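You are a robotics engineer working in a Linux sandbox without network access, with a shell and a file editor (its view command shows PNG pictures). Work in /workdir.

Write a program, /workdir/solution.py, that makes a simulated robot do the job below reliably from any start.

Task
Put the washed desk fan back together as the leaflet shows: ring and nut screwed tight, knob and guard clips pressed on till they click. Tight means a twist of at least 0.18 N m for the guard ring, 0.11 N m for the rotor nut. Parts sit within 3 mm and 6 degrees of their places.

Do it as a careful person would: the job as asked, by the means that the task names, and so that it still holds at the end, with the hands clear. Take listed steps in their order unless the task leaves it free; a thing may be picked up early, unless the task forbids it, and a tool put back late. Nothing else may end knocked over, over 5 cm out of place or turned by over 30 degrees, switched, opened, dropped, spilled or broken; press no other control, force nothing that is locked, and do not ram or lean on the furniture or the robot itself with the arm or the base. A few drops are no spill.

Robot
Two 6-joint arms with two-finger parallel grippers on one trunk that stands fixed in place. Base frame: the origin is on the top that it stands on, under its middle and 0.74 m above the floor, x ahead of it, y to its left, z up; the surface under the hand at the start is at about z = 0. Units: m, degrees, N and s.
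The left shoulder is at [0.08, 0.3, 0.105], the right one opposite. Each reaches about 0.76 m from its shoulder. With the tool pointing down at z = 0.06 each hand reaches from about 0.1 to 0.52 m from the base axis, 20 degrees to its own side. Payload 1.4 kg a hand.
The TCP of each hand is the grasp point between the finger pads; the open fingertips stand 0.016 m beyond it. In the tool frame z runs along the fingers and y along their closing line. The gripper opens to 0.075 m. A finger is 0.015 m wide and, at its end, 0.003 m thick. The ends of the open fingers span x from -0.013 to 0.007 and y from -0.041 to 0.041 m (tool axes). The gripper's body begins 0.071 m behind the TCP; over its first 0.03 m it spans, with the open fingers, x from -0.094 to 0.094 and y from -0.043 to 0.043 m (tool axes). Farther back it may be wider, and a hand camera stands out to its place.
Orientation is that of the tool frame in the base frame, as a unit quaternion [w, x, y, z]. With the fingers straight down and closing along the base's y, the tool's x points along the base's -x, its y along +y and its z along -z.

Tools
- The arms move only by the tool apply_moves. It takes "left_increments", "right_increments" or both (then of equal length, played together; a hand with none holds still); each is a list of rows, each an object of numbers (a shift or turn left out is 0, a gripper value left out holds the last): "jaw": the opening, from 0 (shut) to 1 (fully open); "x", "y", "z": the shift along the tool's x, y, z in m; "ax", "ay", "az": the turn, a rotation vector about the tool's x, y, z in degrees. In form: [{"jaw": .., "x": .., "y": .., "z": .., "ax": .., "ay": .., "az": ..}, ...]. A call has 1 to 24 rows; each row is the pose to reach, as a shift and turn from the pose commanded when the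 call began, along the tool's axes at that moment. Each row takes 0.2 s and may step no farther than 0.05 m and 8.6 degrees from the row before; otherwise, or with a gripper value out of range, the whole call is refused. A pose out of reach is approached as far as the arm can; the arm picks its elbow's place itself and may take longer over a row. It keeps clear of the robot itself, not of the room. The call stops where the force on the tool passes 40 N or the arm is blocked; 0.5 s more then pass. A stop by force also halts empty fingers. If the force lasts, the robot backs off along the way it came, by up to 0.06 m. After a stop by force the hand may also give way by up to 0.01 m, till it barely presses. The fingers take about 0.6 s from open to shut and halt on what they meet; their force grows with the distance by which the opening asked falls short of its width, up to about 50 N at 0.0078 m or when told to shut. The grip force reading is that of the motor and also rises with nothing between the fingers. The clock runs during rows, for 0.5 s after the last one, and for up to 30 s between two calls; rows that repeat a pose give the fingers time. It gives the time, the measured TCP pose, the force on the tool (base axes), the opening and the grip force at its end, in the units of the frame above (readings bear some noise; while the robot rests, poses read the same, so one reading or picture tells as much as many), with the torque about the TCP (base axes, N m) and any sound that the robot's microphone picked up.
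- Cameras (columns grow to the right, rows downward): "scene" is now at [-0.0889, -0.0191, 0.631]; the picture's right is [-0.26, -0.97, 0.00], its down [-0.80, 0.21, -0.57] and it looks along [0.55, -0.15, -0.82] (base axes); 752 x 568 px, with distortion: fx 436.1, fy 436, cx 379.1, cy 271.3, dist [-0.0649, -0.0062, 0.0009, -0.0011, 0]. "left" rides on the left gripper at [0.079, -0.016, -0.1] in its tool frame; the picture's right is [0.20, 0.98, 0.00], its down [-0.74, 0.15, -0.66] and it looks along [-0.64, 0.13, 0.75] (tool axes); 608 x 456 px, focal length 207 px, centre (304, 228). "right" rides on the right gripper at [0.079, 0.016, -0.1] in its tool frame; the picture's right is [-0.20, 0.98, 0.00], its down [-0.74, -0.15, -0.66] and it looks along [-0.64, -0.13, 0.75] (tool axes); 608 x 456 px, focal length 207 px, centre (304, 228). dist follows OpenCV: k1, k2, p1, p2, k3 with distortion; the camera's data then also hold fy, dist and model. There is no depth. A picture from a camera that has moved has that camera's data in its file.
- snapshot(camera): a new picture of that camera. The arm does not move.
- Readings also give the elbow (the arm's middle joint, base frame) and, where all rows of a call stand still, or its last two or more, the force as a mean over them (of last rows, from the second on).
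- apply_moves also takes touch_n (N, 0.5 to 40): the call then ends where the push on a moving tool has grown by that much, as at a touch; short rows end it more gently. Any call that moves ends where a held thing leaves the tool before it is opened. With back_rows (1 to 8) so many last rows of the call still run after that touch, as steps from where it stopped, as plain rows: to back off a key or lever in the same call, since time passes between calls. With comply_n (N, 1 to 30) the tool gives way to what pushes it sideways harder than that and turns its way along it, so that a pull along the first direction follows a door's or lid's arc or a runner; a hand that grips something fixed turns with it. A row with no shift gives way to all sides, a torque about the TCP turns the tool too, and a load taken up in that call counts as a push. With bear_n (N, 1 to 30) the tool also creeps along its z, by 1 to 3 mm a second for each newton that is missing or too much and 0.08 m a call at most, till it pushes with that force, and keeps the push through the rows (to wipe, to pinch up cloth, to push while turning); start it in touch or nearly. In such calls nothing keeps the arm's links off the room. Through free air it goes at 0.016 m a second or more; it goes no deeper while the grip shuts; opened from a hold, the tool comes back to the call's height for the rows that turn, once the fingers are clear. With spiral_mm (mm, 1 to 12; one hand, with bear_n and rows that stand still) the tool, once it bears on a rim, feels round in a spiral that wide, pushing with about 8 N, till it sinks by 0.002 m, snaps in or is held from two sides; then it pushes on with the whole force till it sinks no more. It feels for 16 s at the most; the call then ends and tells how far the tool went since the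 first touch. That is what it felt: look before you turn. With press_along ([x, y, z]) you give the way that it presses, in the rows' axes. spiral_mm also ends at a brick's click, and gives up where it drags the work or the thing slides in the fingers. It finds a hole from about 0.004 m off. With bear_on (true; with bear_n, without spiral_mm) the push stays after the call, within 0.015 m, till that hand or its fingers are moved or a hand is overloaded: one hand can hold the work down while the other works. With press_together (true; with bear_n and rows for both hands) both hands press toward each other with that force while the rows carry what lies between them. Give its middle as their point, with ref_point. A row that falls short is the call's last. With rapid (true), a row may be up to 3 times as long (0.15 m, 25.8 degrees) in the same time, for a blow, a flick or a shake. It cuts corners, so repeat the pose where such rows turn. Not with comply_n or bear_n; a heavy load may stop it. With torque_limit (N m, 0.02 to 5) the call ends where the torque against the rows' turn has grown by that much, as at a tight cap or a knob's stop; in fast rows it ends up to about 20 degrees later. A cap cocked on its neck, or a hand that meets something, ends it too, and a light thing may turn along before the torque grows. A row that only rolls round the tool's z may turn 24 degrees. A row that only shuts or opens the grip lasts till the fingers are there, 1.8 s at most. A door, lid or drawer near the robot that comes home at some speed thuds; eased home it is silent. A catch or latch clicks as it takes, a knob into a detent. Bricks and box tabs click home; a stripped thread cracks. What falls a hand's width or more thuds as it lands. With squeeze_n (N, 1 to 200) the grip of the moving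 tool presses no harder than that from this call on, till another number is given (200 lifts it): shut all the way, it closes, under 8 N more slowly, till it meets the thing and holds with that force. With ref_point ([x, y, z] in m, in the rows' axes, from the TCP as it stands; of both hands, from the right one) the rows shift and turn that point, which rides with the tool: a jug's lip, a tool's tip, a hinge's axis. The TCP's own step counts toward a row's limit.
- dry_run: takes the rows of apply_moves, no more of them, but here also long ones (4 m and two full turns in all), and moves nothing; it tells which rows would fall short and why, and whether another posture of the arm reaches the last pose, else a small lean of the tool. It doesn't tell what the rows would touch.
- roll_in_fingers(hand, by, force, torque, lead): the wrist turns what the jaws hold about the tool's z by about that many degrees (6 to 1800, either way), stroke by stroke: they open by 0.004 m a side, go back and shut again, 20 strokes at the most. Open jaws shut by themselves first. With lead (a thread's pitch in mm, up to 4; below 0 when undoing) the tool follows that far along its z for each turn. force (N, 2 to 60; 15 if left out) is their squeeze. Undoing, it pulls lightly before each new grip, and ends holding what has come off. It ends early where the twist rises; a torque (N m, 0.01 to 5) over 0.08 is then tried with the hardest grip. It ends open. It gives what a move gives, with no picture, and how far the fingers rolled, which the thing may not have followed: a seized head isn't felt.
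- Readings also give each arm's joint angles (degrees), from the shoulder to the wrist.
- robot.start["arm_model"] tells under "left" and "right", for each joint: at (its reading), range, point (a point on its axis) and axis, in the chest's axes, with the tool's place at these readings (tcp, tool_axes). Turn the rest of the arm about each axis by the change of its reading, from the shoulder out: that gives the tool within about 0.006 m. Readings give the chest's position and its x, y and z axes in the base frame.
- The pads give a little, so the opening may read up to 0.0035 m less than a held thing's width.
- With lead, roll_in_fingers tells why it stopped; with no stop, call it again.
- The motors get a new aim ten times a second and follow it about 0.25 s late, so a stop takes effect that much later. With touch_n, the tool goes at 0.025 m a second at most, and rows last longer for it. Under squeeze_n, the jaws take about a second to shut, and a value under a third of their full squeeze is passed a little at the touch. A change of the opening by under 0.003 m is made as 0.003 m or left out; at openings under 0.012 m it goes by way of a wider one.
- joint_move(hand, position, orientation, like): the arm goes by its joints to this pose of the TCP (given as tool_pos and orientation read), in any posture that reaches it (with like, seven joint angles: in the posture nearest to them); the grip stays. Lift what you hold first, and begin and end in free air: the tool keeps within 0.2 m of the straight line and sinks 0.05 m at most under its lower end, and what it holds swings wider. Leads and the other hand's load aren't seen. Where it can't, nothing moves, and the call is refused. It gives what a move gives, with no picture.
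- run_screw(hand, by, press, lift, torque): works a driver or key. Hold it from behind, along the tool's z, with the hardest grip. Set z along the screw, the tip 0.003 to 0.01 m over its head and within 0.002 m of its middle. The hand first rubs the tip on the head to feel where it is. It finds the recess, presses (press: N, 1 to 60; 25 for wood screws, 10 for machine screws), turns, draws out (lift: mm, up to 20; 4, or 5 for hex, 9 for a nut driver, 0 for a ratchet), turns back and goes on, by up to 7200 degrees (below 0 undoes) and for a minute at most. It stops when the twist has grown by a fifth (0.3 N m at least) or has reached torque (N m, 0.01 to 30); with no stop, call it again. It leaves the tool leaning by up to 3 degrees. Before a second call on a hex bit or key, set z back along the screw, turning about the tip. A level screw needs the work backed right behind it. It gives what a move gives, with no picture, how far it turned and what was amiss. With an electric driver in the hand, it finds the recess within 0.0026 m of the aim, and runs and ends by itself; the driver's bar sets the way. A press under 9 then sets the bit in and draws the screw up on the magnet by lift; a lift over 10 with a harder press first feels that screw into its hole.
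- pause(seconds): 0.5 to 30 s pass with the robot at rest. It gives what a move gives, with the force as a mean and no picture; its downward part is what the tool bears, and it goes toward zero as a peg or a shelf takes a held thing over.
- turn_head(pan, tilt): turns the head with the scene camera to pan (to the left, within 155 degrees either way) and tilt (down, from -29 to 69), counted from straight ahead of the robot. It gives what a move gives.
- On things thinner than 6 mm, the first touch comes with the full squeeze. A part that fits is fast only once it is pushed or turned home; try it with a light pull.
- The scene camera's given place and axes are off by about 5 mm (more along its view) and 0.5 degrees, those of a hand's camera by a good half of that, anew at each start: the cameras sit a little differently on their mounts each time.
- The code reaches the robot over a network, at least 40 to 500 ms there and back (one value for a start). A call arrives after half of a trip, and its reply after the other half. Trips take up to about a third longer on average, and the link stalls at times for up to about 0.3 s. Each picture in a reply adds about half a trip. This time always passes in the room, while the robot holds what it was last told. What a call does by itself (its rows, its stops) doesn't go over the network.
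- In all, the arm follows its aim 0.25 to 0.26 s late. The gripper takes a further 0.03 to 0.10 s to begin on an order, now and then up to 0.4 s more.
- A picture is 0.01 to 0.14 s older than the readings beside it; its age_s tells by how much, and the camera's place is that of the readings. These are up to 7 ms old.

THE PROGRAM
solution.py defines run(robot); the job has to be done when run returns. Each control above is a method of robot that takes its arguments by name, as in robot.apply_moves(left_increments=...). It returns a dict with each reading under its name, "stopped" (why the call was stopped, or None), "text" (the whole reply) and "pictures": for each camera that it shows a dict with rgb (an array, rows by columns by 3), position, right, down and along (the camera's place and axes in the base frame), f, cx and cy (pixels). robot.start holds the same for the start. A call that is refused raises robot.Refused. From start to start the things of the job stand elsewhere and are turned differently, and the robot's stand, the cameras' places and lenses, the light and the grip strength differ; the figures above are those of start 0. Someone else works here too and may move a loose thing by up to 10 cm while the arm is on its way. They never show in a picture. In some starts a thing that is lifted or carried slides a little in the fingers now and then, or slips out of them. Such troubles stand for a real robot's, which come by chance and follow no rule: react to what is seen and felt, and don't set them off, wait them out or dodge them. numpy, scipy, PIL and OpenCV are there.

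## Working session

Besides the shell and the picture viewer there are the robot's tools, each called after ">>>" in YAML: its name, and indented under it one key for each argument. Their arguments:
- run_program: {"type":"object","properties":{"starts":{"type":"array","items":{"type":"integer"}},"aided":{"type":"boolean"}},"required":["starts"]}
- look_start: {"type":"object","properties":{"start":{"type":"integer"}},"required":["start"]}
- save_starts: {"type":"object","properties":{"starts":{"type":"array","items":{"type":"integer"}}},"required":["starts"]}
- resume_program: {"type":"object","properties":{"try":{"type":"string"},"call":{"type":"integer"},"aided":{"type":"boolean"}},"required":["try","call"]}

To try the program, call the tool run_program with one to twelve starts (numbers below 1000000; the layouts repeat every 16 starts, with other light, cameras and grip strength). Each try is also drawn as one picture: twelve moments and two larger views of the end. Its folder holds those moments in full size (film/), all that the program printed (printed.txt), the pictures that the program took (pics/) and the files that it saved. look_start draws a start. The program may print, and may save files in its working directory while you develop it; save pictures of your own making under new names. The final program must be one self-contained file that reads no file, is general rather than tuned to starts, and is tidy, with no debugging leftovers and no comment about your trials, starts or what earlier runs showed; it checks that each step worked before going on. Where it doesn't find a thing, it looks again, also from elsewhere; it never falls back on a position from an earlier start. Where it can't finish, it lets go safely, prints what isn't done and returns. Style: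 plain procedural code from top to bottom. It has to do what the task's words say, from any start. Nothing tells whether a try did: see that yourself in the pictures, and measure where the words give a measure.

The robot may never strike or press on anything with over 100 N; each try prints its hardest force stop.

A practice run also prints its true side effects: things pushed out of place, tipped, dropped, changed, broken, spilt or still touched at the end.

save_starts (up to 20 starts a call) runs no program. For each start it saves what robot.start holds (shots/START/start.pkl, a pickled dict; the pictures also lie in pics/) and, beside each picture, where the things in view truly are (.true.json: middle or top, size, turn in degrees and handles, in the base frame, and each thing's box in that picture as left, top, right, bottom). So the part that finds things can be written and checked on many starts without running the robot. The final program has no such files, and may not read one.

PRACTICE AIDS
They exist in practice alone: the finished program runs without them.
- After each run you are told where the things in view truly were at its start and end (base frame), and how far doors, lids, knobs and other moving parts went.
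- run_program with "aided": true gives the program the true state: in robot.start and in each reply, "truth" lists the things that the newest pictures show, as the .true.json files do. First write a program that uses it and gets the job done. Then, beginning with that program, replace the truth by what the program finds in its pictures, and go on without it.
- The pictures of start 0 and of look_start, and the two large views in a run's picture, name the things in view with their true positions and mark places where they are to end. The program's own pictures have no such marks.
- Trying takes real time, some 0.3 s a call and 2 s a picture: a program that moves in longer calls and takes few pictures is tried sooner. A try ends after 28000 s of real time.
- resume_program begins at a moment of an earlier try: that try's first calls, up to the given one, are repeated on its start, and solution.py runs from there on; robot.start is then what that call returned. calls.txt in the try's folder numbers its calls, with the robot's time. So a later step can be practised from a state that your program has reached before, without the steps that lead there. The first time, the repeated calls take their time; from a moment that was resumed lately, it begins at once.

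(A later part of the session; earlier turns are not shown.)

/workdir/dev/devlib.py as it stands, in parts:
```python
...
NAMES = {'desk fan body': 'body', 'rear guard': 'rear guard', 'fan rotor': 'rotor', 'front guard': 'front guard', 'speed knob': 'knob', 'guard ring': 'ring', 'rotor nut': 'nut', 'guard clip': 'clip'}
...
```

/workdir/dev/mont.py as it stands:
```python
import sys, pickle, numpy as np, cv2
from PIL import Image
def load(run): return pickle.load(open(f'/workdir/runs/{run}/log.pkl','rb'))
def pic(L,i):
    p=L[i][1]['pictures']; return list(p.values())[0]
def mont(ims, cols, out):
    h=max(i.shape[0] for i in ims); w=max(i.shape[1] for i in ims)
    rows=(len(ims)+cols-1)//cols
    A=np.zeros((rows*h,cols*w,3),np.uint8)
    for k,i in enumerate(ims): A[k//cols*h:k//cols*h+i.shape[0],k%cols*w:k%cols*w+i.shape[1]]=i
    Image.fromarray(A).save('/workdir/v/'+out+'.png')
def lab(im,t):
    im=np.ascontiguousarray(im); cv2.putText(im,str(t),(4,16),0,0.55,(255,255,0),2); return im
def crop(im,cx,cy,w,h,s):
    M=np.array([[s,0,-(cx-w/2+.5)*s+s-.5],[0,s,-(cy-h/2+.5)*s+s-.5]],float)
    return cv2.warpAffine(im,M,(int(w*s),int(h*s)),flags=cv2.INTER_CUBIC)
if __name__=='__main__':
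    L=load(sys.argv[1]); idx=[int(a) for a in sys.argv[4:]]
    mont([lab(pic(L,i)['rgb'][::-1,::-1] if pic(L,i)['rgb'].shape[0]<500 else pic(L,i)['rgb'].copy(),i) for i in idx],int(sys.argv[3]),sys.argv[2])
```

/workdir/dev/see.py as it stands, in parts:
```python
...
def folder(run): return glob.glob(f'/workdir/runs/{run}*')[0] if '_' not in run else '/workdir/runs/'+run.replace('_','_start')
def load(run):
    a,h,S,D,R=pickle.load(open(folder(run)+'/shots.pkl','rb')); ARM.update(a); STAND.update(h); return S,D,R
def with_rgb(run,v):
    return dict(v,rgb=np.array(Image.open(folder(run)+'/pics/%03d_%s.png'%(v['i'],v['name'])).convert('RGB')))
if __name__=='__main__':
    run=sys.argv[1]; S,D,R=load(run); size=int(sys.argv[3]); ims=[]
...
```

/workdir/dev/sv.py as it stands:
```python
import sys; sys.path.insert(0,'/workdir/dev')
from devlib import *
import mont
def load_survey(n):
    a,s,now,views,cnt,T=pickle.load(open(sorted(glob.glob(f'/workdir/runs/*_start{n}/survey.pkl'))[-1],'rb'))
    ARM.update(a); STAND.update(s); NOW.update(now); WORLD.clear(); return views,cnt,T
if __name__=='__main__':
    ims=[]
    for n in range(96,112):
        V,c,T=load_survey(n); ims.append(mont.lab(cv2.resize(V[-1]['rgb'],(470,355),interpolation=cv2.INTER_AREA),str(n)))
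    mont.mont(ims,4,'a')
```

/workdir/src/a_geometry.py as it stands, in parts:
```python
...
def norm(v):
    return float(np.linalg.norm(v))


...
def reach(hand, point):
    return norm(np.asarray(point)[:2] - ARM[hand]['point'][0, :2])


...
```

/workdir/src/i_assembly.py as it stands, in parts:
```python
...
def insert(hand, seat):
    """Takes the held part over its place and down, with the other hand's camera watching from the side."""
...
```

```bash
cd /workdir; wc -l runs/035_start131/log.txt runs/035_start128/log.txt; cut -c1-220 runs/035_start131/log.txt | head -150
```

```text
  281 runs/035_start131/log.txt
   42 runs/035_start128/log.txt
  323 total
[42 66] calibrate [131 164 166 200 141 196 188 108 231 181 217 256 219 238 216 145 235 225 227]
[42 66] found body 0.71 (455 -48) front guard 0.60 (443 -432) rear guard 0.58 (374 378) rotor 0.85 (296 -276) ring 0.91 (473 165) nut 0.86 (404 186) knob 0.85 (245 219) clip 0.92 (326 165) clip 0.91 (197 261) clip 0.83 (
[42 66] stand (0.0 0.0 -1.6 | -0.1 -0.5 0.0)
[58 106] found body 0.64 (455 -54) front guard 0.64 (449 -435) rear guard 0.66 (377 378) rotor 0.82 (305 -276) ring 0.85 (476 168) nut 0.88 (404 186) knob 0.82 (245 216) clip 0.90 (329 165) clip 0.89 (326 -432) clip 0.78
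[58 106] =====
[58 106] CK () cpu 21
[64 125] examine right body (452.0 -51.7 -0.1 | 0.0 0.2 -179.9) f0.84 T(456 -52 0 | tilt 0 yaw -180) d3
[64 125] spot (260.0 0.0 0.0 | -0.0 0.0 -179.9)
[64 125] choose right body merit 0.90 tilt 24 aside 8 -16
[74 141] take right body f0.82 gap 24.8 grip err [0.88 0.87 0.88] d4
[86 168] examine right body (264.0 -1.8 0.1 | 0.1 0.3 175.3) f0.82 T(268 -3 0 | tilt 0 yaw 175) d5
[86 168] ===== knob
[86 168] CK ('knob',) cpu 24
[94 190] examine left knob (240.1 218.1 6.9 | -0.5 0.5 -4.3) f0.97 T(245 217 5 | tilt 0 yaw -8) d15
[94 190] choose left knob merit 0.95 tilt 16 aside 20 -2
[101 202] take left knob f0.93 gap 24.5 grip err [-0.35 -0.08 -0.  ] d16
[103 204]   load knob f0.92 dgrip [-0.2 -0.2  0.5  0.  -0.1 -0. ] d17
[105 216] watch right True dist 228
[105 216] line_up (112.7 -0.6 32.0 | -0.0 0.0 110.0)
[107 216]   load knob f0.92 dgrip [-1.   0.1  1.3 -0.  -1.2  0. ] rel (110.7 -0.3 46.3 | 0.6 0.3 110.7) fan f0.84 d18
[111 220]   load knob f0.84 dgrip [ 0.2 -0.1 -0.3  0.   0.6  0. ] rel (112.1 -0.1 38.2 | -0.4 0.2 110.1) fan f0.84 d19
[112 223]   dip 14.6 True [0.3, 1.7, -0.4]
[114 223]   load knob f0.82 dgrip [ 0.4  0.  -0.4 -0.   0.5 -0. ] rel (112.9 -1.0 25.5 | -2.7 -0.9 110.1) fan f0.81 d20
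[116 228]   press 3 6 True [-0.3, 0.2, 5.1] z 44.6
[117 229]   press 6 9 True [0.2, -0.7, 9.2] z 44.4
[118 230]   press 9 12 True [0.4, 1.2, 10.1] z 44.1
[119 232]   press 12 15 True [1.2, -1.2, 15.5] z 43.6
[120 232]   >> apply_moves None heard: snap
[120 233]   press 15 18 True [-0.6, -0.7, 16.7] z 42.3
[121 234]   press 18 0 True [1.5, -2.4, 3.4] z 44.0
[126 239] fan (263.5 -2.8 0.3 | -0.3 0.2 175.2) f0.80 d21
[126 239] inspect knob (112.7 -0.3 22.0 | -0.5 -0.3 110.0) f0.80 T(156 7 22 | tilt 0 yaw -78) T(268 -3 0 | tilt 0 yaw 175) d22
[126 239] ===== rear guard
[126 239] CK ('rear guard',) cpu 28
[133 259] examine left rear guard (372.2 379.5 5.5 | 0.1 0.2 0.8) f0.86 T(376 378 5 | tilt 0 yaw -179) d23
[133 259] choose left rear guard merit 0.88 tilt 24 aside -37 30
[143 275] take left rear guard f0.82 gap 5.8 grip err [ 6.97  0.7  -0.59] d24
[145 277]   load rear guard f0.73 dgrip [-1.7  3.2  6.1 -3.3 -0.5  2.7] d25
[149 292] watch right True dist 299
[149 292] line_up (0.0 0.0 168.0 | -0.0 0.0 -180.0)
[151 292]   load rear guard f0.57 dgrip [-0.2  0.7  1.5 -1.   0.1 -0.1] rel (4.7 -0.8 180.7 | -1.4 0.2 -179.8) fan f0.79 d26
[155 296]   load rear guard f0.63 dgrip [ 0.1  0.1  0.1 -0.2  0.1 -0.1] rel (0.8 -0.6 171.0 | -0.3 -0.0 -180.0) fan f0.78 d27
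[155 296] line_up (0.0 0.0 121.0 | -0.0 0.0 -180.0)
[157 296]   load rear guard f0.62 dgrip [-0.  0.  0. -0. -0. -0.] rel (0.6 -0.5 170.8 | -0.4 -0.1 -179.9) fan f0.78 d28
[164 306]   load rear guard f0.61 dgrip [-0.1  0.1  0.5 -0.2  0.  -0. ] rel (1.1 -1.1 124.9 | -0.5 -0.0 179.5) fan f0.79 d29
[164 306] line_up (0.2 -0.0 108.7 | -0.0 0.0 -180.0)
[166 306]   load rear guard f0.61 dgrip [-0.   0.   0.1 -0.  -0.   0. ] rel (1.0 -1.1 124.9 | -0.5 0.0 179.4) fan f0.79 d30
[173 315]   load rear guard f0.62 dgrip [ 0.   0.1  0.1 -0.1  0.1 -0. ] rel (0.9 0.5 114.7 | -0.2 -0.4 -179.5) fan f0.71 d31
[174 318]   dip 14.0 True [-2.7, 2.2, -0.4]
[176 318]   load rear guard f0.62 dgrip [ 0.1 -0.4 -0.5  0.6 -0.   0.1] rel (-0.1 0.8 105.9 | -0.8 -1.5 -179.8) fan f0.70 d32
[181 324] fan (263.7 -2.6 -0.4 | 0.1 0.4 175.4) f0.72 d33
[181 324] inspect rear guard (-0.2 0.6 104.8 | 0.6 0.5 -180.0) f0.60 T(267 -3 105 | tilt 0 yaw 176) T(268 -3 0 | tilt 0 yaw 175) d34
[181 324] ===== ring
[181 324] CK ('ring',) cpu 32
[188 342] examine left ring (471.2 166.3 4.5 | -0.1 0.3 8.0) f0.93 T(475 165 5 | tilt 0 yaw -90) d44
[188 342] choose left ring merit 0.95 tilt 16 aside -4 2
[195 354] take left ring f0.91 gap 41.5 grip err [ 0.1   0.09 -0.88] d45
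[197 356]   load ring f0.89 dgrip [-0.1 -0.1  0.7  0.   0.1 -0. ] d46
[200 370] watch right True dist 257
[200 370] line_up (0.0 0.0 168.0 | -0.0 0.0 160.0)
[202 370]   load ring f0.74 dgrip [ 0.8 -0.  -1.3  0.1  0.9 -0. ] rel (-0.7 -1.4 183.2 | -1.0 -0.3 160.2) fan f0.76 d47
[206 374]   load ring f0.77 dgrip [-0.1  0.1  0.2 -0.   0.2  0. ] rel (1.0 -0.9 171.4 | 0.3 0.3 160.5) fan f0.76 d48
[206 374] line_up (0.4 -0.5 121.0 | -0.0 0.0 160.0)
[208 374]   load ring f0.79 dgrip [-1.4  0.   2.1 -0.1 -0.6  0. ] rel (-0.1 0.7 169.7 | 0.7 0.9 160.6) fan f0.67 d49
[214 382]   load ring f0.67 dgrip [ 0.  -0.1  0.2  0.1  0.2 -0. ] rel (0.5 -0.2 126.4 | -0.2 -0.1 160.0) fan f0.60 d50
[215 385]   dip 13.4 True [0.5, 1.4, 1.3]
[217 385]   load ring f0.81 dgrip [-0.4  0.2  0.3 -0.  -1.4  0. ] rel (-1.2 0.8 113.3 | -0.6 -0.3 159.8) fan f0.61 d51
[222 391] fan (262.9 -2.3 0.3 | -0.2 0.4 175.6) f0.76 d52
[222 391] inspect ring (-0.2 -0.3 114.9 | -0.4 -0.2 160.0) f0.83 T(267 -2 115 | tilt 0 yaw -121) T(268 -3 0 | tilt 0 yaw 175) d53
[226 405] stroke left [130.     8.97  12.  ]
[226 405] stroke right [130.   120.67  20.  ]
[230 414] fan (264.3 -2.3 0.7 | -0.0 0.3 175.3) f0.74 d54
[239 434]   twists -9:0.06 turned [129]
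[246 451]   twists -9:0.05 turned [259]
[254 473]   twists -8:0.08 turned [389]
[261 491]   twists -9:0.05 turned [518]
[268 509]   twists -9:0.06 turned [648]
[289 540]   twists 61:0.10 60:0.08 58:0.07 57:0.09 55:0.07 54:0.09 53:0.08 51:0.09 50:0.08 48:0.12 47:0.07 45:0.11 44:0.17 43:0.21 42:0.27 41:0.41 turned [728]
[291 542] fan (265.4 -2.1 0.4 | 0.1 0.1 174.9) f0.76 d55
[291 542] inspect ring (-0.0 -0.3 108.7 | 0.8 -1.1 160.0) f0.63 T(268 -3 109 | tilt 0 yaw -127) T(268 -2 0 | tilt 0 yaw 175) d56
[291 542] ===== rotor
[291 542] CK ('rotor',) cpu 39
[297 556] examine right rotor (300.3 -278.2 7.2 | -0.1 0.1 35.9) f0.85 T(304 -279 5 | tilt 0 yaw -55) d57
[297 556] choose right rotor merit 0.92 tilt 24 aside 1 -1
[305 569] take right rotor f0.72 gap 34.3 grip err [0.06 0.06 0.39] d58
[307 571]   load rotor f0.65 dgrip [-0.5  0.5  0.5  0.1 -0.4  0.3] d59
[309 582] watch left True dist 223
[309 582] line_up (0.3 0.5 168.0 | -0.0 0.0 -90.0)
[311 582]   load rotor f0.63 dgrip [-0.1 -0.   0.2 -0.3  0.4  0.1] rel (0.4 2.6 183.7 | 0.1 -0.6 -90.2) fan f0.75 d60
[318 590]   load rotor f0.66 dgrip [-0.2 -0.1 -0.   0.   0.1 -0.1] rel (-0.1 -0.6 175.8 | -0.2 -0.5 -90.7) fan f0.78 d61
[324 596]   load rotor f0.66 dgrip [ 0.1  0.1 -0.1  0.   0.  -0.1] rel (0.6 0.9 173.2 | 0.3 -0.6 -90.6) fan f0.76 d62
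[325 599]   dip 13.2 True [-1.3, -2.4, -1.8]
[327 599]   load rotor f0.60 dgrip [-0.4 -0.1  0.4  0.1 -0.1 -0.1] rel (-0.4 -0.0 158.1 | 2.8 -1.7 -90.6) fan f0.78 d63
[333 608] fan (265.1 -2.2 0.3 | 0.1 0.1 175.0) f0.85 d64
[333 608] inspect rotor (0.1 -0.3 125.7 | 0.1 -0.1 -89.9) f0.66 T(268 -2 125 | tilt 0 yaw -6) T(268 -2 0 | tilt 0 yaw 175) d65
[333 608] ===== nut
[333 608] CK ('nut',) cpu 43
[340 626] examine left nut (403.0 185.9 6.0 | -1.0 -1.9 1.0) f0.92 T(407 185 5 | tilt 0 yaw -52) d75
[340 626] choose left nut merit 0.95 tilt 18 aside -1 1
[349 641] take left nut f0.94 gap 26.2 grip err [-0.53 -0.07  0.68] d76
[351 643]   load nut f0.72 dgrip [-0.8 -0.   0.5 -0.  -0.5  0. ] d77
[353 655] watch right True dist 229
[353 655] line_up (0.4 -0.5 168.0 | -0.0 0.0 150.0)
[355 655]   load nut f0.74 dgrip [ 1.1 -0.1 -0.7  0.1  2.2 -0. ] rel (3.2 -3.3 182.1 | -2.2 -1.4 149.7) fan f0.83 d78
[362 663]   load nut f0.74 dgrip [ 0.4  0.  -0.3 -0.   0.7  0. ] rel (1.1 -2.1 171.5 | -1.5 -0.6 149.4) fan f0.83 d79
[368 669]   load nut f0.77 dgrip [-0.3 -0.1  0.1  0.1 -0.6 -0. ] rel (1.0 -2.3 172.2 | -0.8 -0.0 150.0) fan f0.82 d80
[369 672]   dip 12.2 True [-1.5, 3.1, -0.2]
[371 672]   load nut f0.80 dgrip [ 0.  -0.1 -0.1 -0.  -0.7  0. ] rel (0.5 -1.0 164.5 | -1.1 -0.5 150.0) fan f0.79 d81
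[376 678] fan (263.5 -2.7 0.2 | -0.2 0.3 175.2) f0.83 d82
[376 678] inspect nut (-0.6 -0.2 163.4 | 1.0 -0.2 149.9) f0.75 T(268 -2 164 | tilt 0 yaw -87) T(268 -2 0 | tilt 0 yaw 175) d83
[378 690] stroke left [130.     9.07  40.  ]
[378 690] stroke right [120.   115.55  40.  ]
[381 697] fan (263.3 -2.8 0.4 | -0.3 0.4 174.9) f0.84 d84
[390 719]   twists -121:0.00 turned [129]
[397 738]   twists -120:0.08 turned [259]
[404 756]   twists -120:0.01 turned [388]
[411 776]   twists -120:0.00 turned [518]
[418 794]   twists -120:0.01 turned [648]
[426 814]   twists -120:0.08 turned [777]
[433 832]   twists -120:0.08 turned [907]
[442 852]   twists -121:0.02 turned [1036]
[450 872]   twists -120:0.08 turned [1165]
[459 894]   twists -121:0.03 turned [1294]
[467 914]   twists -120:-0.02 turned [1424]
[474 933]   twists -120:0.07 turned [1553]
[481 952]   twists -121:0.06 turned [1683]
[488 971]   twists -120:0.00 turned [1813]
[496 990]   twists -121:0.02 turned [1942]
[503 1010]   twists -120:0.05 turned [2071]
[520 1037]   twists -67:0.07 -68:0.10 -70:0.12 -71:0.17 -73:0.19 -74:0.15 -76:0.20 -77:0.15 -78:0.12 -80:0.22 -81:0.19 -83:0.27 turned [2164]
[522 1039] fan (262.9 -2.8 0.5 | -0.2 0.5 174.7) f0.84 d85
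[522 1039] inspect nut (-0.4 0.2 155.7 | -0.6 -0.4 149.9) f0.80 T(268 -2 157 | tilt 0 yaw -78) T(268 -2 0 | tilt 0 yaw 175) d86
[522 1039] ===== front guard
[522 1039] CK ('front guard',) cpu 49
[530 1059] examine right front guard (443.2 -432.0 6.1 | -0.2 0.1 -0.2) f0.88 T(447 -432 5 | tilt 0 yaw -90) d87
[530 1059] choose right front guard merit 0.91 tilt 24 aside -1 9
[537 1070] take right front guard f0.82 gap 42.5 grip err [-0.42  0.03  0.41] d88
[539 1073]   load front guard f0.68 dgrip [-0.4  0.4  0.5 -0.  -0.   0.1] d89
[543 1090] watch left True dist 258
[543 1090] line_up (0.2 0.6 167.0 | -0.0 0.0 -90.0)
[545 1090]   load front guard f0.68 dgrip [-0.   0.  -0.  -0.   0.1  0. ] rel (3.0 3.7 176.5 | 1.1 -0.4 -90.5) fan f0.63 d90
[548 1092]   load front guard f0.71 dgrip [-0.  -0.  -0.1  0.  -0.  -0. ] rel (0.7 0.7 169.9 | -0.1 0.7 -90.1) fan f0.59 d91
[549 1095]   dip 10.9 True [-1.1, -1.5, -0.4]
[551 1095]   load front guard f0.72 dgrip [ 0. -0.  0.  0.  0.  0.] rel (0.2 0.6 157.4 | 1.5 0.0 -89.9) fan f0.58 d92
[557 1103] fan (263.1 -2.8 0.9 | -0.2 0.6 174.9) f0.58 d93
[557 1103] inspect front guard (0.7 0.2 152.8 | 0.1 0.0 -90.0) f0.70 T(267 -3 153 | tilt 0 yaw -5) T(268 -2 0 | tilt 0 yaw 175) d94
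[557 1103] ===== clip
[557 1103] CK ('clip',) cpu 53
[564 1122] examine left clip (205.2 265.1 9.1 | -2.4 -86.0 -178.6) f0.86 T(202 264 -3 | tilt 87 yaw 85) d104
[564 1122] turn_over left (205.2 265.1 9.1 | -2.4 -86.0 -178.6)
```

```bash
cd /workdir && cut -c1-260 runs/035_start128/log.txt | head -70
```

```text
[42 87] calibrate [154  29  98 204  89 161 254  47 279 223 256 319 288 287 322 250 163 243 246]
[42 87] found body 0.71 (308 -219) front guard 0.56 (395 -588) rear guard 0.76 (380 213) rotor 0.77 (254 -426) ring 0.85 (458 -6) nut 0.90 (215 204) knob 0.90 (158 234) clip 0.91 (263 -15) clip 0.85 (191 -33) clip 0.80 (434 -435) clip 0.72 (278 -591) back 0.50
[42 87] stand (0.0 0.0 -2.8 | 0.1 -0.2 0.0)
[56 129] found body 0.76 (317 -219) front guard 0.55 (395 -588) rear guard 0.72 (380 213) rotor 0.74 (257 -429) ring 0.72 (455 -9) nut 0.71 (212 204) knob 0.76 (158 231) clip 0.87 (434 -435) clip 0.86 (260 -15) clip 0.76 (281 -603) clip 0.64 (188 -33) back 0.5
[56 129] =====
[56 129] CK () cpu 21
[62 148] examine right body (314.3 -217.2 -0.8 | -0.1 0.0 86.8) f0.75 T(317 -216 0 | tilt 0 yaw 87) d3
[62 148] spot (260.0 -200.0 0.0 | -0.0 0.0 86.8)
[62 148] choose right body merit 1.00 tilt 16 aside 9 0
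[68 161] take right body f0.86 gap 25.3 grip err [ 0.47 -0.04  0.81] d4
[80 188] examine right body (260.4 -204.8 -0.8 | 0.1 0.1 86.3) f0.77 T(263 -204 0 | tilt 0 yaw 87) d5
[80 188] ===== knob
[80 188] CK ('knob',) cpu 23
[86 206]   >> apply_moves None left hand out of reach, approached as far as the arm can: row 14 (row 14: the arm would meet the robot's body; short by 0.003 m and 1.0 degrees)
[86 211] no travel left (131.7 249.6 132.1 | 9.8 14.0 -35.2) INV
[86 211] examine left knob (158.5 233.2 2.2 | -0.1 0.3 -7.7) f0.91 T(160 234 0 | tilt 0 yaw -177) d15
[86 211] choose left knob merit 0.79 tilt 0 aside -64 68
[92 231] take left knob f0.89 gap 27.1 grip err [ 1.6  -0.35 -0.65] d16
[94 234]   load knob f0.70 dgrip [-2.8 -0.5  0.6 -0.1  1.6 -0. ] d17
[95 234]   >> apply_moves None heard: thud, thud, thud
[97 250] watch right True dist 347
[97 250] line_up (112.4 0.6 32.0 | -0.0 0.0 10.0)
[99 250] TROUBLE the knob has left the fingers
[99 250]   load knob f0.70 dgrip [0. 0. 0. 0. 0. 0.] rel (431.6 132.2 32.0 | 2.7 -2.2 -93.1) fan f0.77 d17
[117 296] found body 0.76 (260 -205) front guard 0.57 (395 -585) rear guard 0.51 (362 180) rotor 0.74 (257 -426) nut 0.67 (104 189) clip 0.81 (434 -435) clip 0.79 (281 -603) back 0.50 {'left': 0.49, 'right': np.float64(0.81)}
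[137 340] found body 0.76 (260 -205) front guard 0.63 (395 -588) rear guard 0.57 (362 180) rotor 0.76 (251 -423) ring 0.47 (428 39) nut 0.81 (104 189) knob 0.52 (506 -69) clip 0.82 (434 -435) clip 0.79 (281 -606) clip 0.61 (239 -498) clip 0.57 (320 -465) back 
[143 362] TROUBLE the knob is not where it was seen
[143 362] examine right knob (512.6 -53.5 0.2 | -3.6 -5.8 1.4) f0.24 T(-353 -839 -741 | tilt 85 yaw -44) d27
[158 400] found body 0.76 (260 -205) front guard 0.55 (395 -585) rear guard 0.52 (362 180) rotor 0.73 (251 -435) nut 0.67 (104 189) clip 0.80 (431 -432) clip 0.77 (281 -606) back 0.53 {'left': 0.49, 'right': np.float64(0.81)}
[178 444] found body 0.76 (260 -205) front guard 0.64 (395 -588) rear guard 0.60 (362 180) rotor 0.76 (251 -423) ring 0.47 (428 33) nut 0.81 (104 189) knob 0.48 (503 -72) clip 0.82 (281 -606) clip 0.82 (431 -432) clip 0.61 (230 -501) clip 0.58 (320 -465) back 
[184 466] TROUBLE the knob is not where it was seen
[184 466] examine right knob (491.5 -52.8 8.5 | 48.7 -41.1 -133.2) f0.29 T(-353 -839 -741 | tilt 85 yaw -44) d37
[199 503] found body 0.76 (260 -205) front guard 0.55 (395 -588) rear guard 0.52 (362 180) rotor 0.75 (254 -426) nut 0.65 (104 189) clip 0.82 (434 -435) clip 0.75 (281 -606) back 0.53 {'left': 0.49, 'right': np.float64(0.81)}
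[219 547] found body 0.76 (260 -205) front guard 0.64 (395 -588) rear guard 0.59 (362 180) rotor 0.76 (254 -426) ring 0.46 (428 33) nut 0.81 (104 189) knob 0.49 (503 -72) clip 0.85 (434 -435) clip 0.81 (281 -606) clip 0.51 (275 -486) clip 0.49 (200 -480) back 
[225 569] TROUBLE the knob is not where it was seen
[225 569] examine right knob (513.0 -73.3 10.7 | -20.9 -68.9 156.5) f0.38 T(-353 -839 -741 | tilt 85 yaw -44) d47
[240 606] found body 0.76 (260 -205) front guard 0.55 (395 -585) rear guard 0.49 (359 180) rotor 0.73 (251 -429) nut 0.68 (104 189) clip 0.83 (434 -435) clip 0.77 (281 -606) back 0.53 {'left': 0.49, 'right': np.float64(0.81)}
[260 650] found body 0.76 (260 -205) front guard 0.63 (395 -588) rear guard 0.57 (362 180) rotor 0.76 (254 -429) ring 0.45 (428 30) nut 0.82 (104 189) knob 0.46 (506 -108) clip 0.84 (434 -435) clip 0.81 (281 -603) clip 0.40 (197 -477) clip 0.39 (230 -501) back
[266 672] TROUBLE the knob is not where it was seen
[266 672] examine right knob (516.9 -116.7 12.6 | 10.5 -79.4 -173.4) f0.31 T(-353 -839 -741 | tilt 85 yaw -44) d57
[266 672] =====
[266 672] CK () cpu 67
```

```bash
cd /workdir && cut -c1-200 runs/035_start131/log.txt | sed -n 150,281p | grep -v "load clip"
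```

```text
[564 1122] turn_over left (205.2 265.1 9.1 | -2.4 -86.0 -178.6)
[570 1134] take left clip f0.96 gap 12.9 grip err [ 0.24  0.01 -0.34] d105
[572 1136] put_down left (316.1 333.7 22.8 | 3.3 -24.2 -167.4) INV
[575 1145]   dip 3.0 True [-1.7, 1.0, 2.5]
[584 1162] examine left clip (309.5 331.1 21.9 | -1.4 -0.8 -103.7) INV f0.98 T(314 330 5 | tilt 180 yaw 144) d116
[584 1162] turn_over left (309.5 331.1 21.9 | -1.4 -0.8 -103.7) INV
[590 1174] take left clip f0.89 gap 12.2 grip err [-0.4  -0.   -0.44] d117
[592 1176] put_down left (315.1 333.3 17.2 | 5.5 -67.6 26.1)
[596 1185]   dip 3.0 True [0.2, 0.4, 3.1]
[605 1202] examine left clip (319.2 333.3 13.4 | 6.9 -82.7 -177.6) f0.91 T(316 331 2 | tilt 87 yaw 94) d128
[605 1202] turn_over left (319.2 333.3 13.4 | 6.9 -82.7 -177.6)
[613 1217] take left clip f0.78 gap 12.9 grip err [ 0.19 -0.02  0.16] d129
[615 1219] put_down left (316.9 333.7 22.7 | 2.6 -22.1 -178.1) INV
[618 1227]   dip 3.0 True [-2.2, -0.5, 0.6]
[627 1244] examine left clip (308.5 331.8 21.9 | -0.4 -0.1 -127.0) INV f0.88 T(313 331 5 | tilt 180 yaw 139) d140
[627 1244] turn_over left (308.5 331.8 21.9 | -0.4 -0.1 -127.0) INV
[635 1258] take left clip f0.89 gap 12.2 grip err [ 0.37 -0.03 -0.26] d141
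[637 1260] put_down left (314.5 333.2 17.0 | 6.2 -66.7 34.8)
[643 1272]   dip 3.0 True [-2.4, -0.1, 1.4]
[652 1289] examine left clip (317.4 335.0 14.1 | 9.0 -81.0 -169.1) f0.84 T(315 333 2 | tilt 90 yaw 99) d152
[652 1289] turn_over left (317.4 335.0 14.1 | 9.0 -81.0 -169.1)
[660 1303] take left clip f0.89 gap 13.3 grip err [-0.11 -0.   -0.31] d153
[662 1306] put_down left (316.3 333.7 22.6 | 2.6 -20.6 -170.7) INV
[665 1314]   dip 3.0 True [-4.0, 0.6, 2.0]
[674 1331] examine left clip (310.8 332.6 21.6 | -1.3 -2.3 -40.0) INV f0.89 T(315 331 5 | tilt 180 yaw 131) d164
[674 1331] turn_over left (310.8 332.6 21.6 | -1.3 -2.3 -40.0) INV
[680 1341] take left clip f0.84 gap 12.9 grip err [ 0.81 -0.01 -0.16] d165
[682 1344] put_down left (314.6 333.2 17.5 | 5.4 -69.1 30.7)
[687 1354]   dip 3.0 True [-0.2, -1.1, 1.0]
[690 1359] TROUBLE cannot get a good grip on the clip
[707 1391] found body 0.64 (263 -3) clip 0.90 (329 165) clip 0.90 (326 -432) clip 0.89 (317 333) clip 0.82 (464 -309) back 0.56 {'left': np.float64(0.6), 'right': np.float64(0.66)}
[713 1405] examine left clip (320.2 332.5 13.4 | 7.6 -82.1 -178.0) f0.90 T(317 330 2 | tilt 87 yaw 95) d176
[713 1405] turn_over left (320.2 332.5 13.4 | 7.6 -82.1 -178.0)
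[719 1417] take left clip f0.81 gap 12.9 grip err [-0.5  -0.04  0.54] d177
[721 1419] put_down left (317.6 333.8 22.7 | 2.6 -22.2 -179.0) INV
[724 1427]   dip 3.0 True [-2.2, 0.0, 2.1]
[733 1444] examine left clip (309.0 330.6 21.6 | 1.8 -0.9 146.2) INV f0.89 T(313 329 5 | tilt 180 yaw 144) d188
[733 1444] turn_over left (309.0 330.6 21.6 | 1.8 -0.9 146.2) INV
[740 1456] take left clip f0.91 gap 12.2 grip err [ 0.26 -0.04  0.82] d189
[742 1458] put_down left (314.4 333.5 16.3 | 8.2 -67.1 35.6)
[746 1468]   dip 3.0 True [-3.4, -0.1, 1.4]
[755 1485] examine left clip (317.2 330.8 13.5 | 4.4 -85.3 -174.3) f0.89 T(314 329 2 | tilt 90 yaw 95) d200
[755 1485] turn_over left (317.2 330.8 13.5 | 4.4 -85.3 -174.3)
[761 1496] take left clip f0.77 gap 13.3 grip err [-0.32 -0.01 -0.63] d201
[763 1498] put_down left (316.2 333.7 23.1 | 2.5 -21.2 -172.6) INV
[766 1507]   dip 3.0 True [-2.2, 0.6, 3.2]
[775 1524] examine left clip (308.5 331.7 21.9 | 0.7 -0.2 170.0) INV f0.95 T(313 330 5 | tilt 180 yaw 151) d212
[775 1524] turn_over left (308.5 331.7 21.9 | 0.7 -0.2 170.0) INV
[781 1534] take left clip f0.87 gap 12.6 grip err [-0.16  0.03 -0.  ] d213
[783 1537] put_down left (314.4 333.5 16.8 | 8.0 -66.4 34.3)
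[788 1547]   dip 3.0 True [-2.9, -0.9, 2.5]
[797 1565] examine left clip (319.4 334.5 13.6 | 4.9 -84.9 -177.2) f0.87 T(316 333 2 | tilt 87 yaw 92) d224
[797 1565] turn_over left (319.4 334.5 13.6 | 4.9 -84.9 -177.2)
[803 1576] take left clip f0.89 gap 12.9 grip err [ 0.   -0.02 -0.7 ] d225
[805 1579] put_down left (316.2 333.7 23.3 | 2.4 -20.9 -176.1) INV
[808 1587]   dip 3.0 True [-1.5, 0.4, 2.4]
[817 1604] examine left clip (308.2 333.2 21.0 | 0.5 0.1 -125.8) INV f0.87 T(312 332 5 | tilt 180 yaw 140) d236
[817 1604] turn_over left (308.2 333.2 21.0 | 0.5 0.1 -125.8) INV
[823 1614] take left clip f0.95 gap 12.9 grip err [-0.44  0.02 -0.4 ] d237
[825 1616] put_down left (315.5 333.6 17.2 | 7.7 -65.8 42.5)
[830 1627]   dip 3.0 True [-2.3, 0.0, 2.4]
[833 1632] TROUBLE cannot get a good grip on the clip
[850 1663] found body 0.64 (263 -3) clip 0.90 (329 165) clip 0.90 (326 -432) clip 0.89 (320 333) clip 0.81 (464 -309) back 0.56 {'left': np.float64(0.6), 'right': np.float64(0.66)}
[856 1677] examine left clip (320.5 333.6 14.7 | 6.0 -83.2 -174.3) f0.73 T(319 332 2 | tilt 87 yaw 95) d248
[856 1677] turn_over left (320.5 333.6 14.7 | 6.0 -83.2 -174.3)
[862 1689] take left clip f0.87 gap 12.9 grip err [ 0.38 -0.02 -0.56] d249
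[864 1691] put_down left (315.6 333.6 23.0 | 2.3 -18.4 -173.0) INV
[868 1700]   dip 3.0 True [-1.9, -0.6, 2.4]
[877 1717] examine left clip (310.3 332.2 21.4 | -0.6 -2.5 -6.9) INV f0.86 T(314 331 5 | tilt 180 yaw 141) d260
[877 1717] turn_over left (310.3 332.2 21.4 | -0.6 -2.5 -6.9) INV
[883 1728] take left clip f0.87 gap 12.2 grip err [0.27 0.01 0.52] d261
[885 1730] put_down left (314.5 333.3 16.5 | 6.3 -68.5 32.7)
[890 1741]   dip 3.0 True [-1.9, -0.7, 1.8]
[899 1758] examine left clip (321.5 334.0 13.7 | 8.1 -81.6 -173.3) f0.90 T(319 332 2 | tilt 87 yaw 95) d272
[899 1758] turn_over left (321.5 334.0 13.7 | 8.1 -81.6 -173.3)
[907 1772] take left clip f0.83 gap 12.9 grip err [-0.2  -0.01 -0.93] d273
[909 1774] put_down left (316.1 333.7 23.8 | 2.6 -21.5 -174.7) INV
[912 1782]   dip 3.0 True [-1.6, 0.0, 1.3]
[921 1799] examine left clip (308.0 331.4 21.7 | -0.5 -0.2 -127.5) INV f0.84 T(312 330 5 | tilt 180 yaw 140) d284
[921 1799] turn_over left (308.0 331.4 21.7 | -0.5 -0.2 -127.5) INV
[930 1814] take left clip f0.93 gap 12.2 grip err [ 0.74  0.   -0.09] d285
[932 1816] put_down left (314.0 333.2 17.1 | 6.5 -66.5 30.3)
[936 1826]   dip 3.0 True [-2.5, -1.1, 1.7]
[945 1842] examine left clip (296.4 332.6 21.6 | 1.1 0.9 -94.4) INV f0.87 T(301 331 5 | tilt 180 yaw 125) d296
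[945 1842] turn_over left (296.4 332.6 21.6 | 1.1 0.9 -94.4) INV
[951 1856] take left clip f0.85 gap 13.3 grip err [-0.1   0.02  0.16] d297
[953 1858] put_down left (314.5 333.5 16.8 | 8.3 -65.3 24.1)
[954 1858]   >> apply_moves stopped in row 24 (left hand): the held thing left the tool; the commanded pose is now the measured one heard: thud|stopped in row 24 (left hand): the held thing left the t
[954 1864] no travel left (315.3 333.6 55.1 | 3.3 -25.8 7.5) INV
[954 1864] TROUBLE no way to put the clip down
[972 1897] found body 0.64 (263 -3) clip 0.92 (362 342) clip 0.90 (329 165) clip 0.90 (326 -432) clip 0.82 (464 -312) back 0.56 {'left': np.float64(0.6), 'right': np.float64(0.66)}
[978 1909] examine right clip (324.4 -431.2 6.6 | -3.3 -1.7 1.7) f0.93 T(327 -431 5 | tilt 0 yaw -129) d308
[978 1909] choose right clip merit 0.80 tilt 43 aside -2 -17
[988 1927] take right clip f0.94 gap 12.9 grip err [ 2.6  -0.07 -0.18] d309
[993 1942] watch left True dist 189
[993 1942] line_up (71.8 71.9 167.0 | -0.0 0.0 -100.0)
[1003 1954]   dip 14.5 True [-1.9, -3.4, 4.0]
[1007 1958]   press 3 6 True [-0.6, -0.2, 6.7] z 177.7
[1008 1959]   press 6 9 True [1.0, 0.9, 10.1] z 177.2
[1009 1960]   press 9 12 True [-1.6, -1.4, 9.2] z 173.5
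[1010 1960]   >> apply_moves None heard: snap
[1010 1962]   press 12 15 True [-0.6, -0.2, 15.5] z 172.3
[1011 1962] REFUSED apply_moves row 2 steps farther than a row can; nothing moved
[1012 1962] REFUSED apply_moves row 1 steps farther than a row can; nothing moved
[1012 1962] =====
[1012 1962] CK () cpu 99
[1013 1962] REFUSED apply_moves row 1 steps farther than a row can; nothing moved
[1014 1962] REFUSED apply_moves row 1 steps farther than a row can; nothing moved
[1015 1962] REFUSED apply_moves row 1 steps farther than a row can; nothing moved
[1016 1962] REFUSED apply_moves row 1 steps farther than a row can; nothing moved
[1017 1962] REFUSED apply_moves row 1 steps farther than a row can; nothing moved
```

View /workdir/runs/035_start128/film.png

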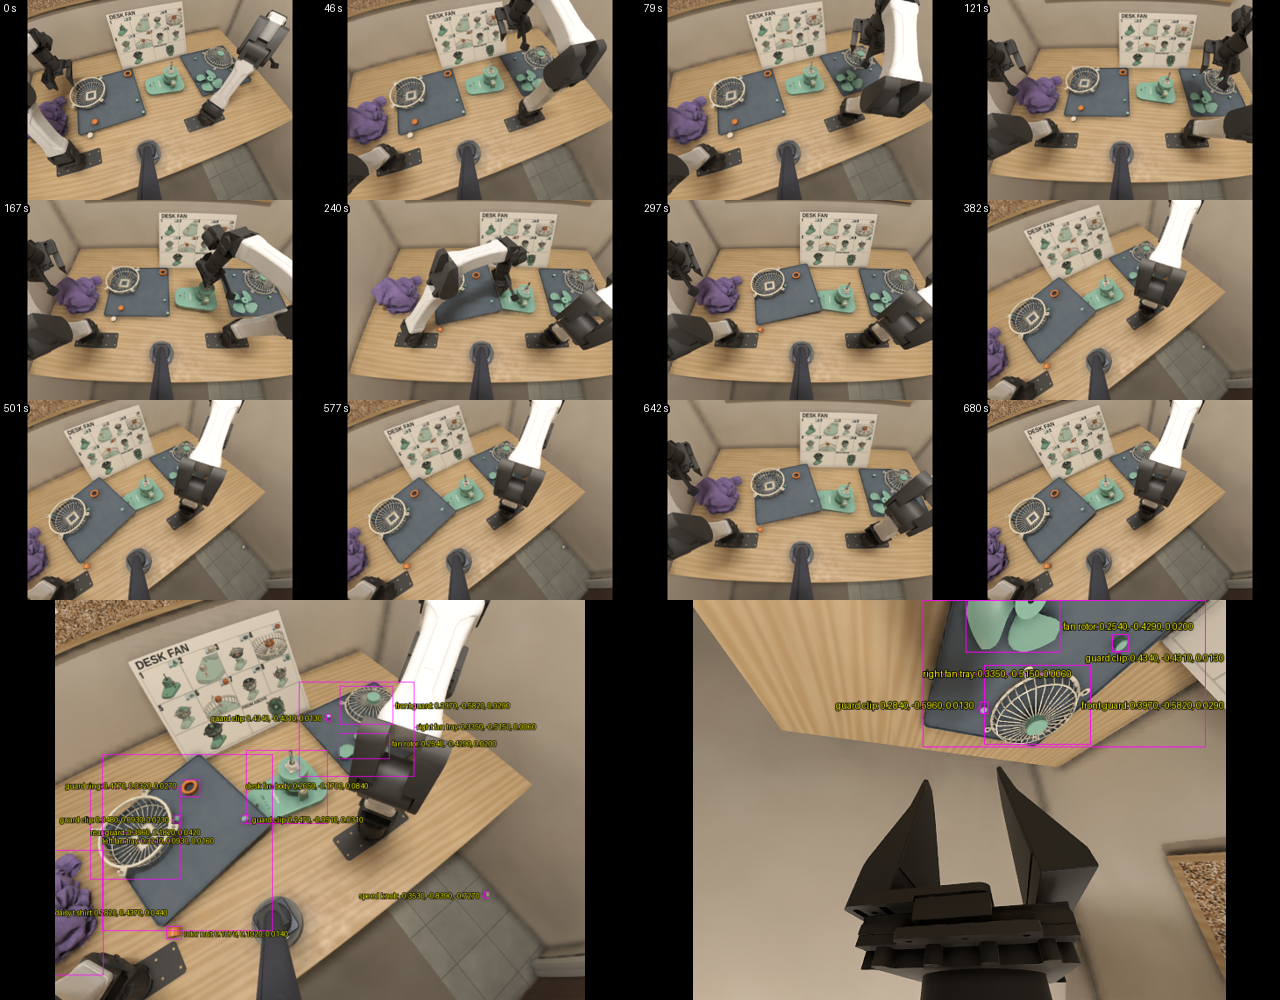

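```bash
cd /workdir && ls runs/035_start128/pics | grep png | awk -F_ '$1>=80 && $1<=100' | tr '\n' ' '; python dev/see.py 035_128 3 520 82 84 89 94 98 99
```

```text
081_right.png 095_right.png 097_right.png 100_right.png Traceback (most recent call last):
  File "/workdir/dev/see.py", line 32, in <module>
    k,*c=a.split(','); v=with_rgb(run,S[int(k)]); im=v['rgb'] if v['name']=='scene' else v['rgb'][::-1,::-1]
                                      ~^^^^^^^^
KeyError: 82
```

View /workdir/v/a.png

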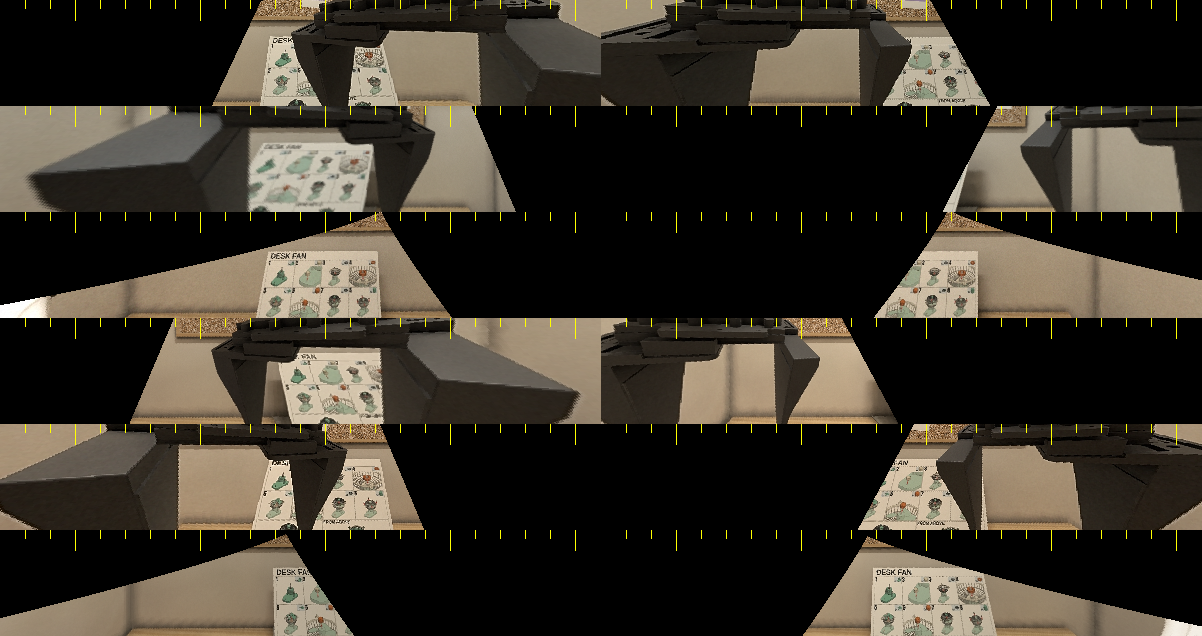

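```bash
cd /workdir && ls runs/035_start128/pics | grep png | head -50 | tr '\n' ' '; echo; grep snapshot runs/035_start128/calls.txt | head -50 | awk '{printf "%s ",$1}'; echo; ls runs/035_start128/pics | grep -c png;  grep -c snapshot runs/035_start128/calls.txt; python - <<'EOF'
import pickle
a,h,S,D,R=pickle.load(open('/workdir/runs/035_start128/shots.pkl','rb')); print(list(S)[:50])
EOF
```

```text
000_left.png 000_right.png 000_scene.png 005_left.png 008_left.png 010_left.png 013_left.png 015_left.png 018_left.png 020_left.png 023_left.png 027_right.png 029_right.png 032_right.png 034_right.png 037_right.png 039_right.png 042_right.png 044_right.png 048_scene.png 050_scene.png 052_scene.png 055_left.png 057_left.png 061_right.png 064_right.png 066_right.png 070_scene.png 073_right.png 075_right.png 078_right.png 081_right.png 095_right.png 097_right.png 100_right.png 104_left.png 106_left.png 111_left.png 117_left.png 122_left.png 123_right.png 131_left.png 133_left.png 137_right.png 139_right.png 141_right.png 144_scene.png 146_left.png 148_left.png 150_left.png 
4 6 8 10 12 14 16 18 21 23 25 27 29 31 33 35 38 40 42 44 46 49 51 53 56 58 60 62 65 76 78 80 83 85 89 94 98 99 105 107 110 112 114 117 119 121 123 126 128 130 
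113
110
[4, 6, 8, 10, 12, 14, 16, 18, 21, 23, 25, 27, 29, 31, 33, 35, 38, 40, 42, 44, 46, 49, 51, 53, 56, 58, 60, 62, 65, 76, 78, 80, 83, 85, 89, 94, 98, 99, 105, 107, 110, 112, 114, 117, 119, 121, 123, 126, 128, 130]
```

```bash
cd /workdir && python - <<'EOF'
s=open('dev/see.py').read()
s=s.replace("""    a,h,S,D,R=pickle.load(open(folder(run)+'/shots.pkl','rb')); ARM.update(a); STAND.update(h); return S,D,R""",
"""    a,h,S,D,R=pickle.load(open(folder(run)+'/shots.pkl','rb')); ARM.update(a); STAND.update(h)
    F=sorted(glob.glob(folder(run)+'/pics/*.png'),key=lambda f:int(os.path.basename(f).split('_')[0]))
    n=[c for c,name,_ in R if name=='snapshot']; FILES[run]=dict(zip(n,F[len(F)-len(n):])); return S,D,R
FILES={}""")
s=s.replace("""Image.open(folder(run)+'/pics/%03d_%s.png'%(v['i'],v['name']))""","""Image.open(FILES[run][v['i']])""")
open('dev/see.py','w').write(s)
EOF
python dev/see.py 035_128 3 520 83 85 89 94 98 99
```

```text
(no output)
```

View /workdir/v/a.png

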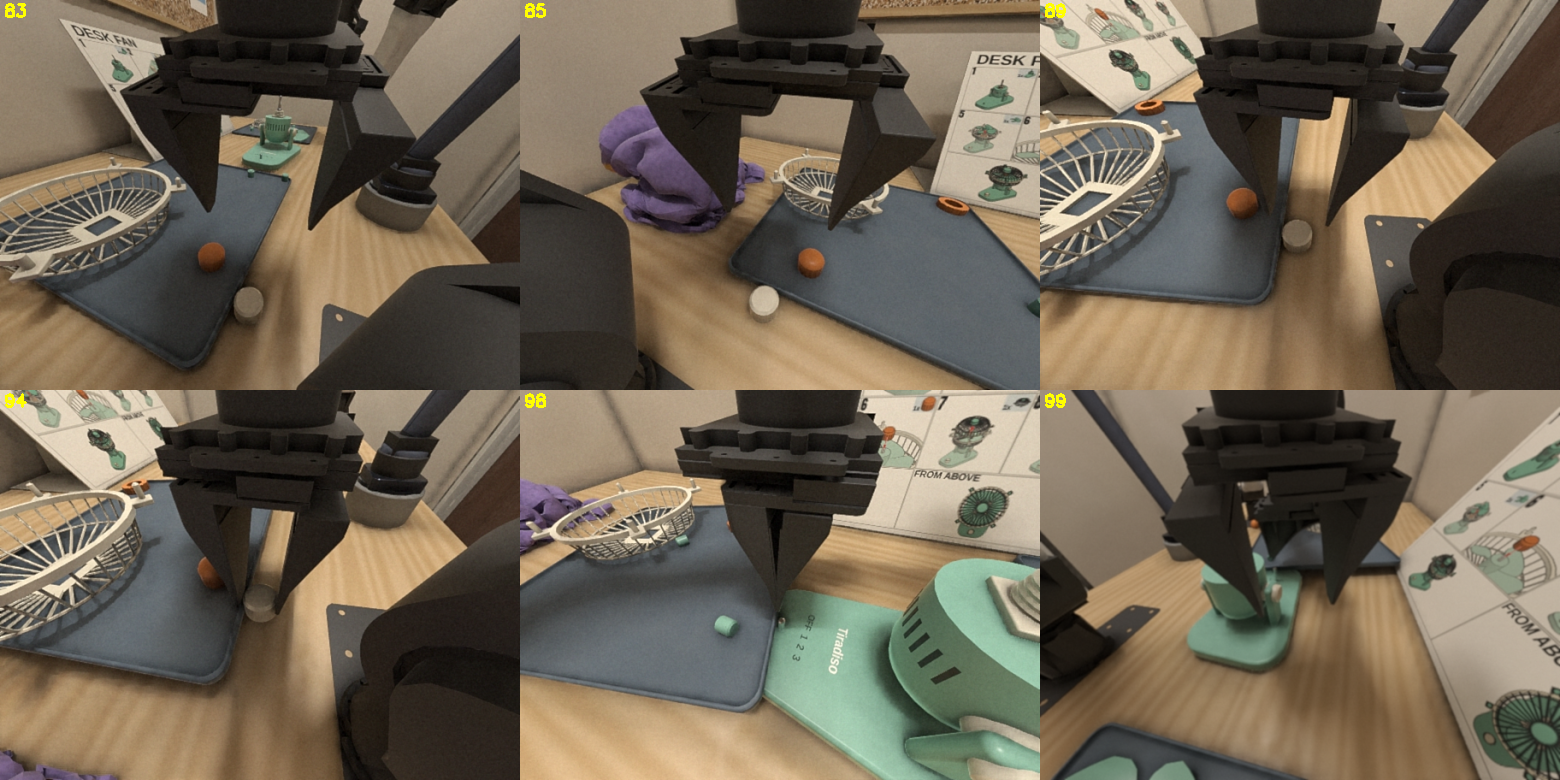

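```bash
cd /workdir && cat > dev/t_rim.py <<'EOF'
import sys; sys.path.insert(0,'/workdir/dev')
from sv import *
for n in range(96,112):
    V,c,T=load_survey(n)
    trays=[t for t in T if 'tray' in t['name']]
    out=[]
    for t in T:
        k=NAMES.get(t['name'])
        if k in('knob','ring','nut','clip'):
            p=np.array(t['centre'][:2]); ds=[]
            for tr in trays:
                d=np.abs(p-tr['centre'][:2])-np.array(tr['size'][:2])[::-1]/2
                ds.append(norm(np.maximum(d,0))+min(d.max(),0))
            d=min(ds,key=abs); r=min(reach(h,p) for h in HANDS)
            if abs(d)<0.045 or t['tilt']>5 or r<0.17 or r>0.44: out.append('%s d%.0f r%.0f%s'%(k,d*1e3,r*1e3,' tilt%d'%t['tilt'] if t['tilt']>5 else ''))
    print(n%16,[(tr['centre'][:2],tr['yaw']) for tr in trays][:1],' | '.join(out), len([t for t in T if t['name'] in NAMES]))
EOF
python dev/t_rim.py; python dev/see.py 035_128 2 760 83,270,300,200 85,290,330,200
```

```text
0 [([0.335, -0.515], -90.0)] knob d584 r120 | ring d344 r492 11
1 [([0.335, -0.415], -90.0)] ring d-44 r385 | clip d-22 r223 | clip d-11 r341 | clip d-36 r249 11
2 [([0.385, -0.465], -90.0)] knob d432 r463 | ring d361 r468 | clip d-34 r315 | clip d-30 r360 11
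3 [([0.385, -0.365], -90.0)] knob d-20 r203 | clip d23 r147 tilt87 11
4 [([0.385, 0.475], -90.0)] knob d-18 r212 | clip d-20 r306 | clip d-11 r245 | clip d541 r166 | clip d423 r494 11
5 [([0.385, 0.475], -90.0)] knob d-43 r253 | ring d-27 r419 | clip d400 r450 11
6 [([0.385, -0.465], -90.0)] nut d436 r481 | clip d-13 r356 11
7 [([0.385, 0.475], -90.0)] knob d-28 r317 | clip d13 r328 | clip d430 r459 11
8 [([0.335, -0.415], -90.0)] clip d-23 r236 | clip d-16 r338 | clip d14 r337 11
9 [([0.385, -0.365], -90.0)] knob d-41 r193 | ring d43 r489 | clip d-16 r158 | clip d-41 r444 | clip d-36 r309 11
10 [([0.385, -0.465], -90.0)] ring d286 r523 | clip d24 r397 tilt87 | clip d28 r418 tilt87 11
11 [([0.385, -0.465], -90.0)] knob d453 r472 | ring d368 r482 | clip d11 r254 11
12 [([0.385, -0.365], -90.0)] knob d-30 r243 | clip d-18 r175 | clip d-18 r172 11
13 [([0.385, 0.475], -90.0)] knob d-33 r328 | clip d-36 r258 | clip d13 r160 | clip d623 r153 11
14 [([0.385, 0.475], -90.0)] knob d-17 r224 | clip d13 r203 | clip d644 r155 11
15 [([0.376, -0.381], -88.0)] nut d-30 r291 | clip d-21 r249 | clip d-13 r237 | clip d-14 r346 11
```

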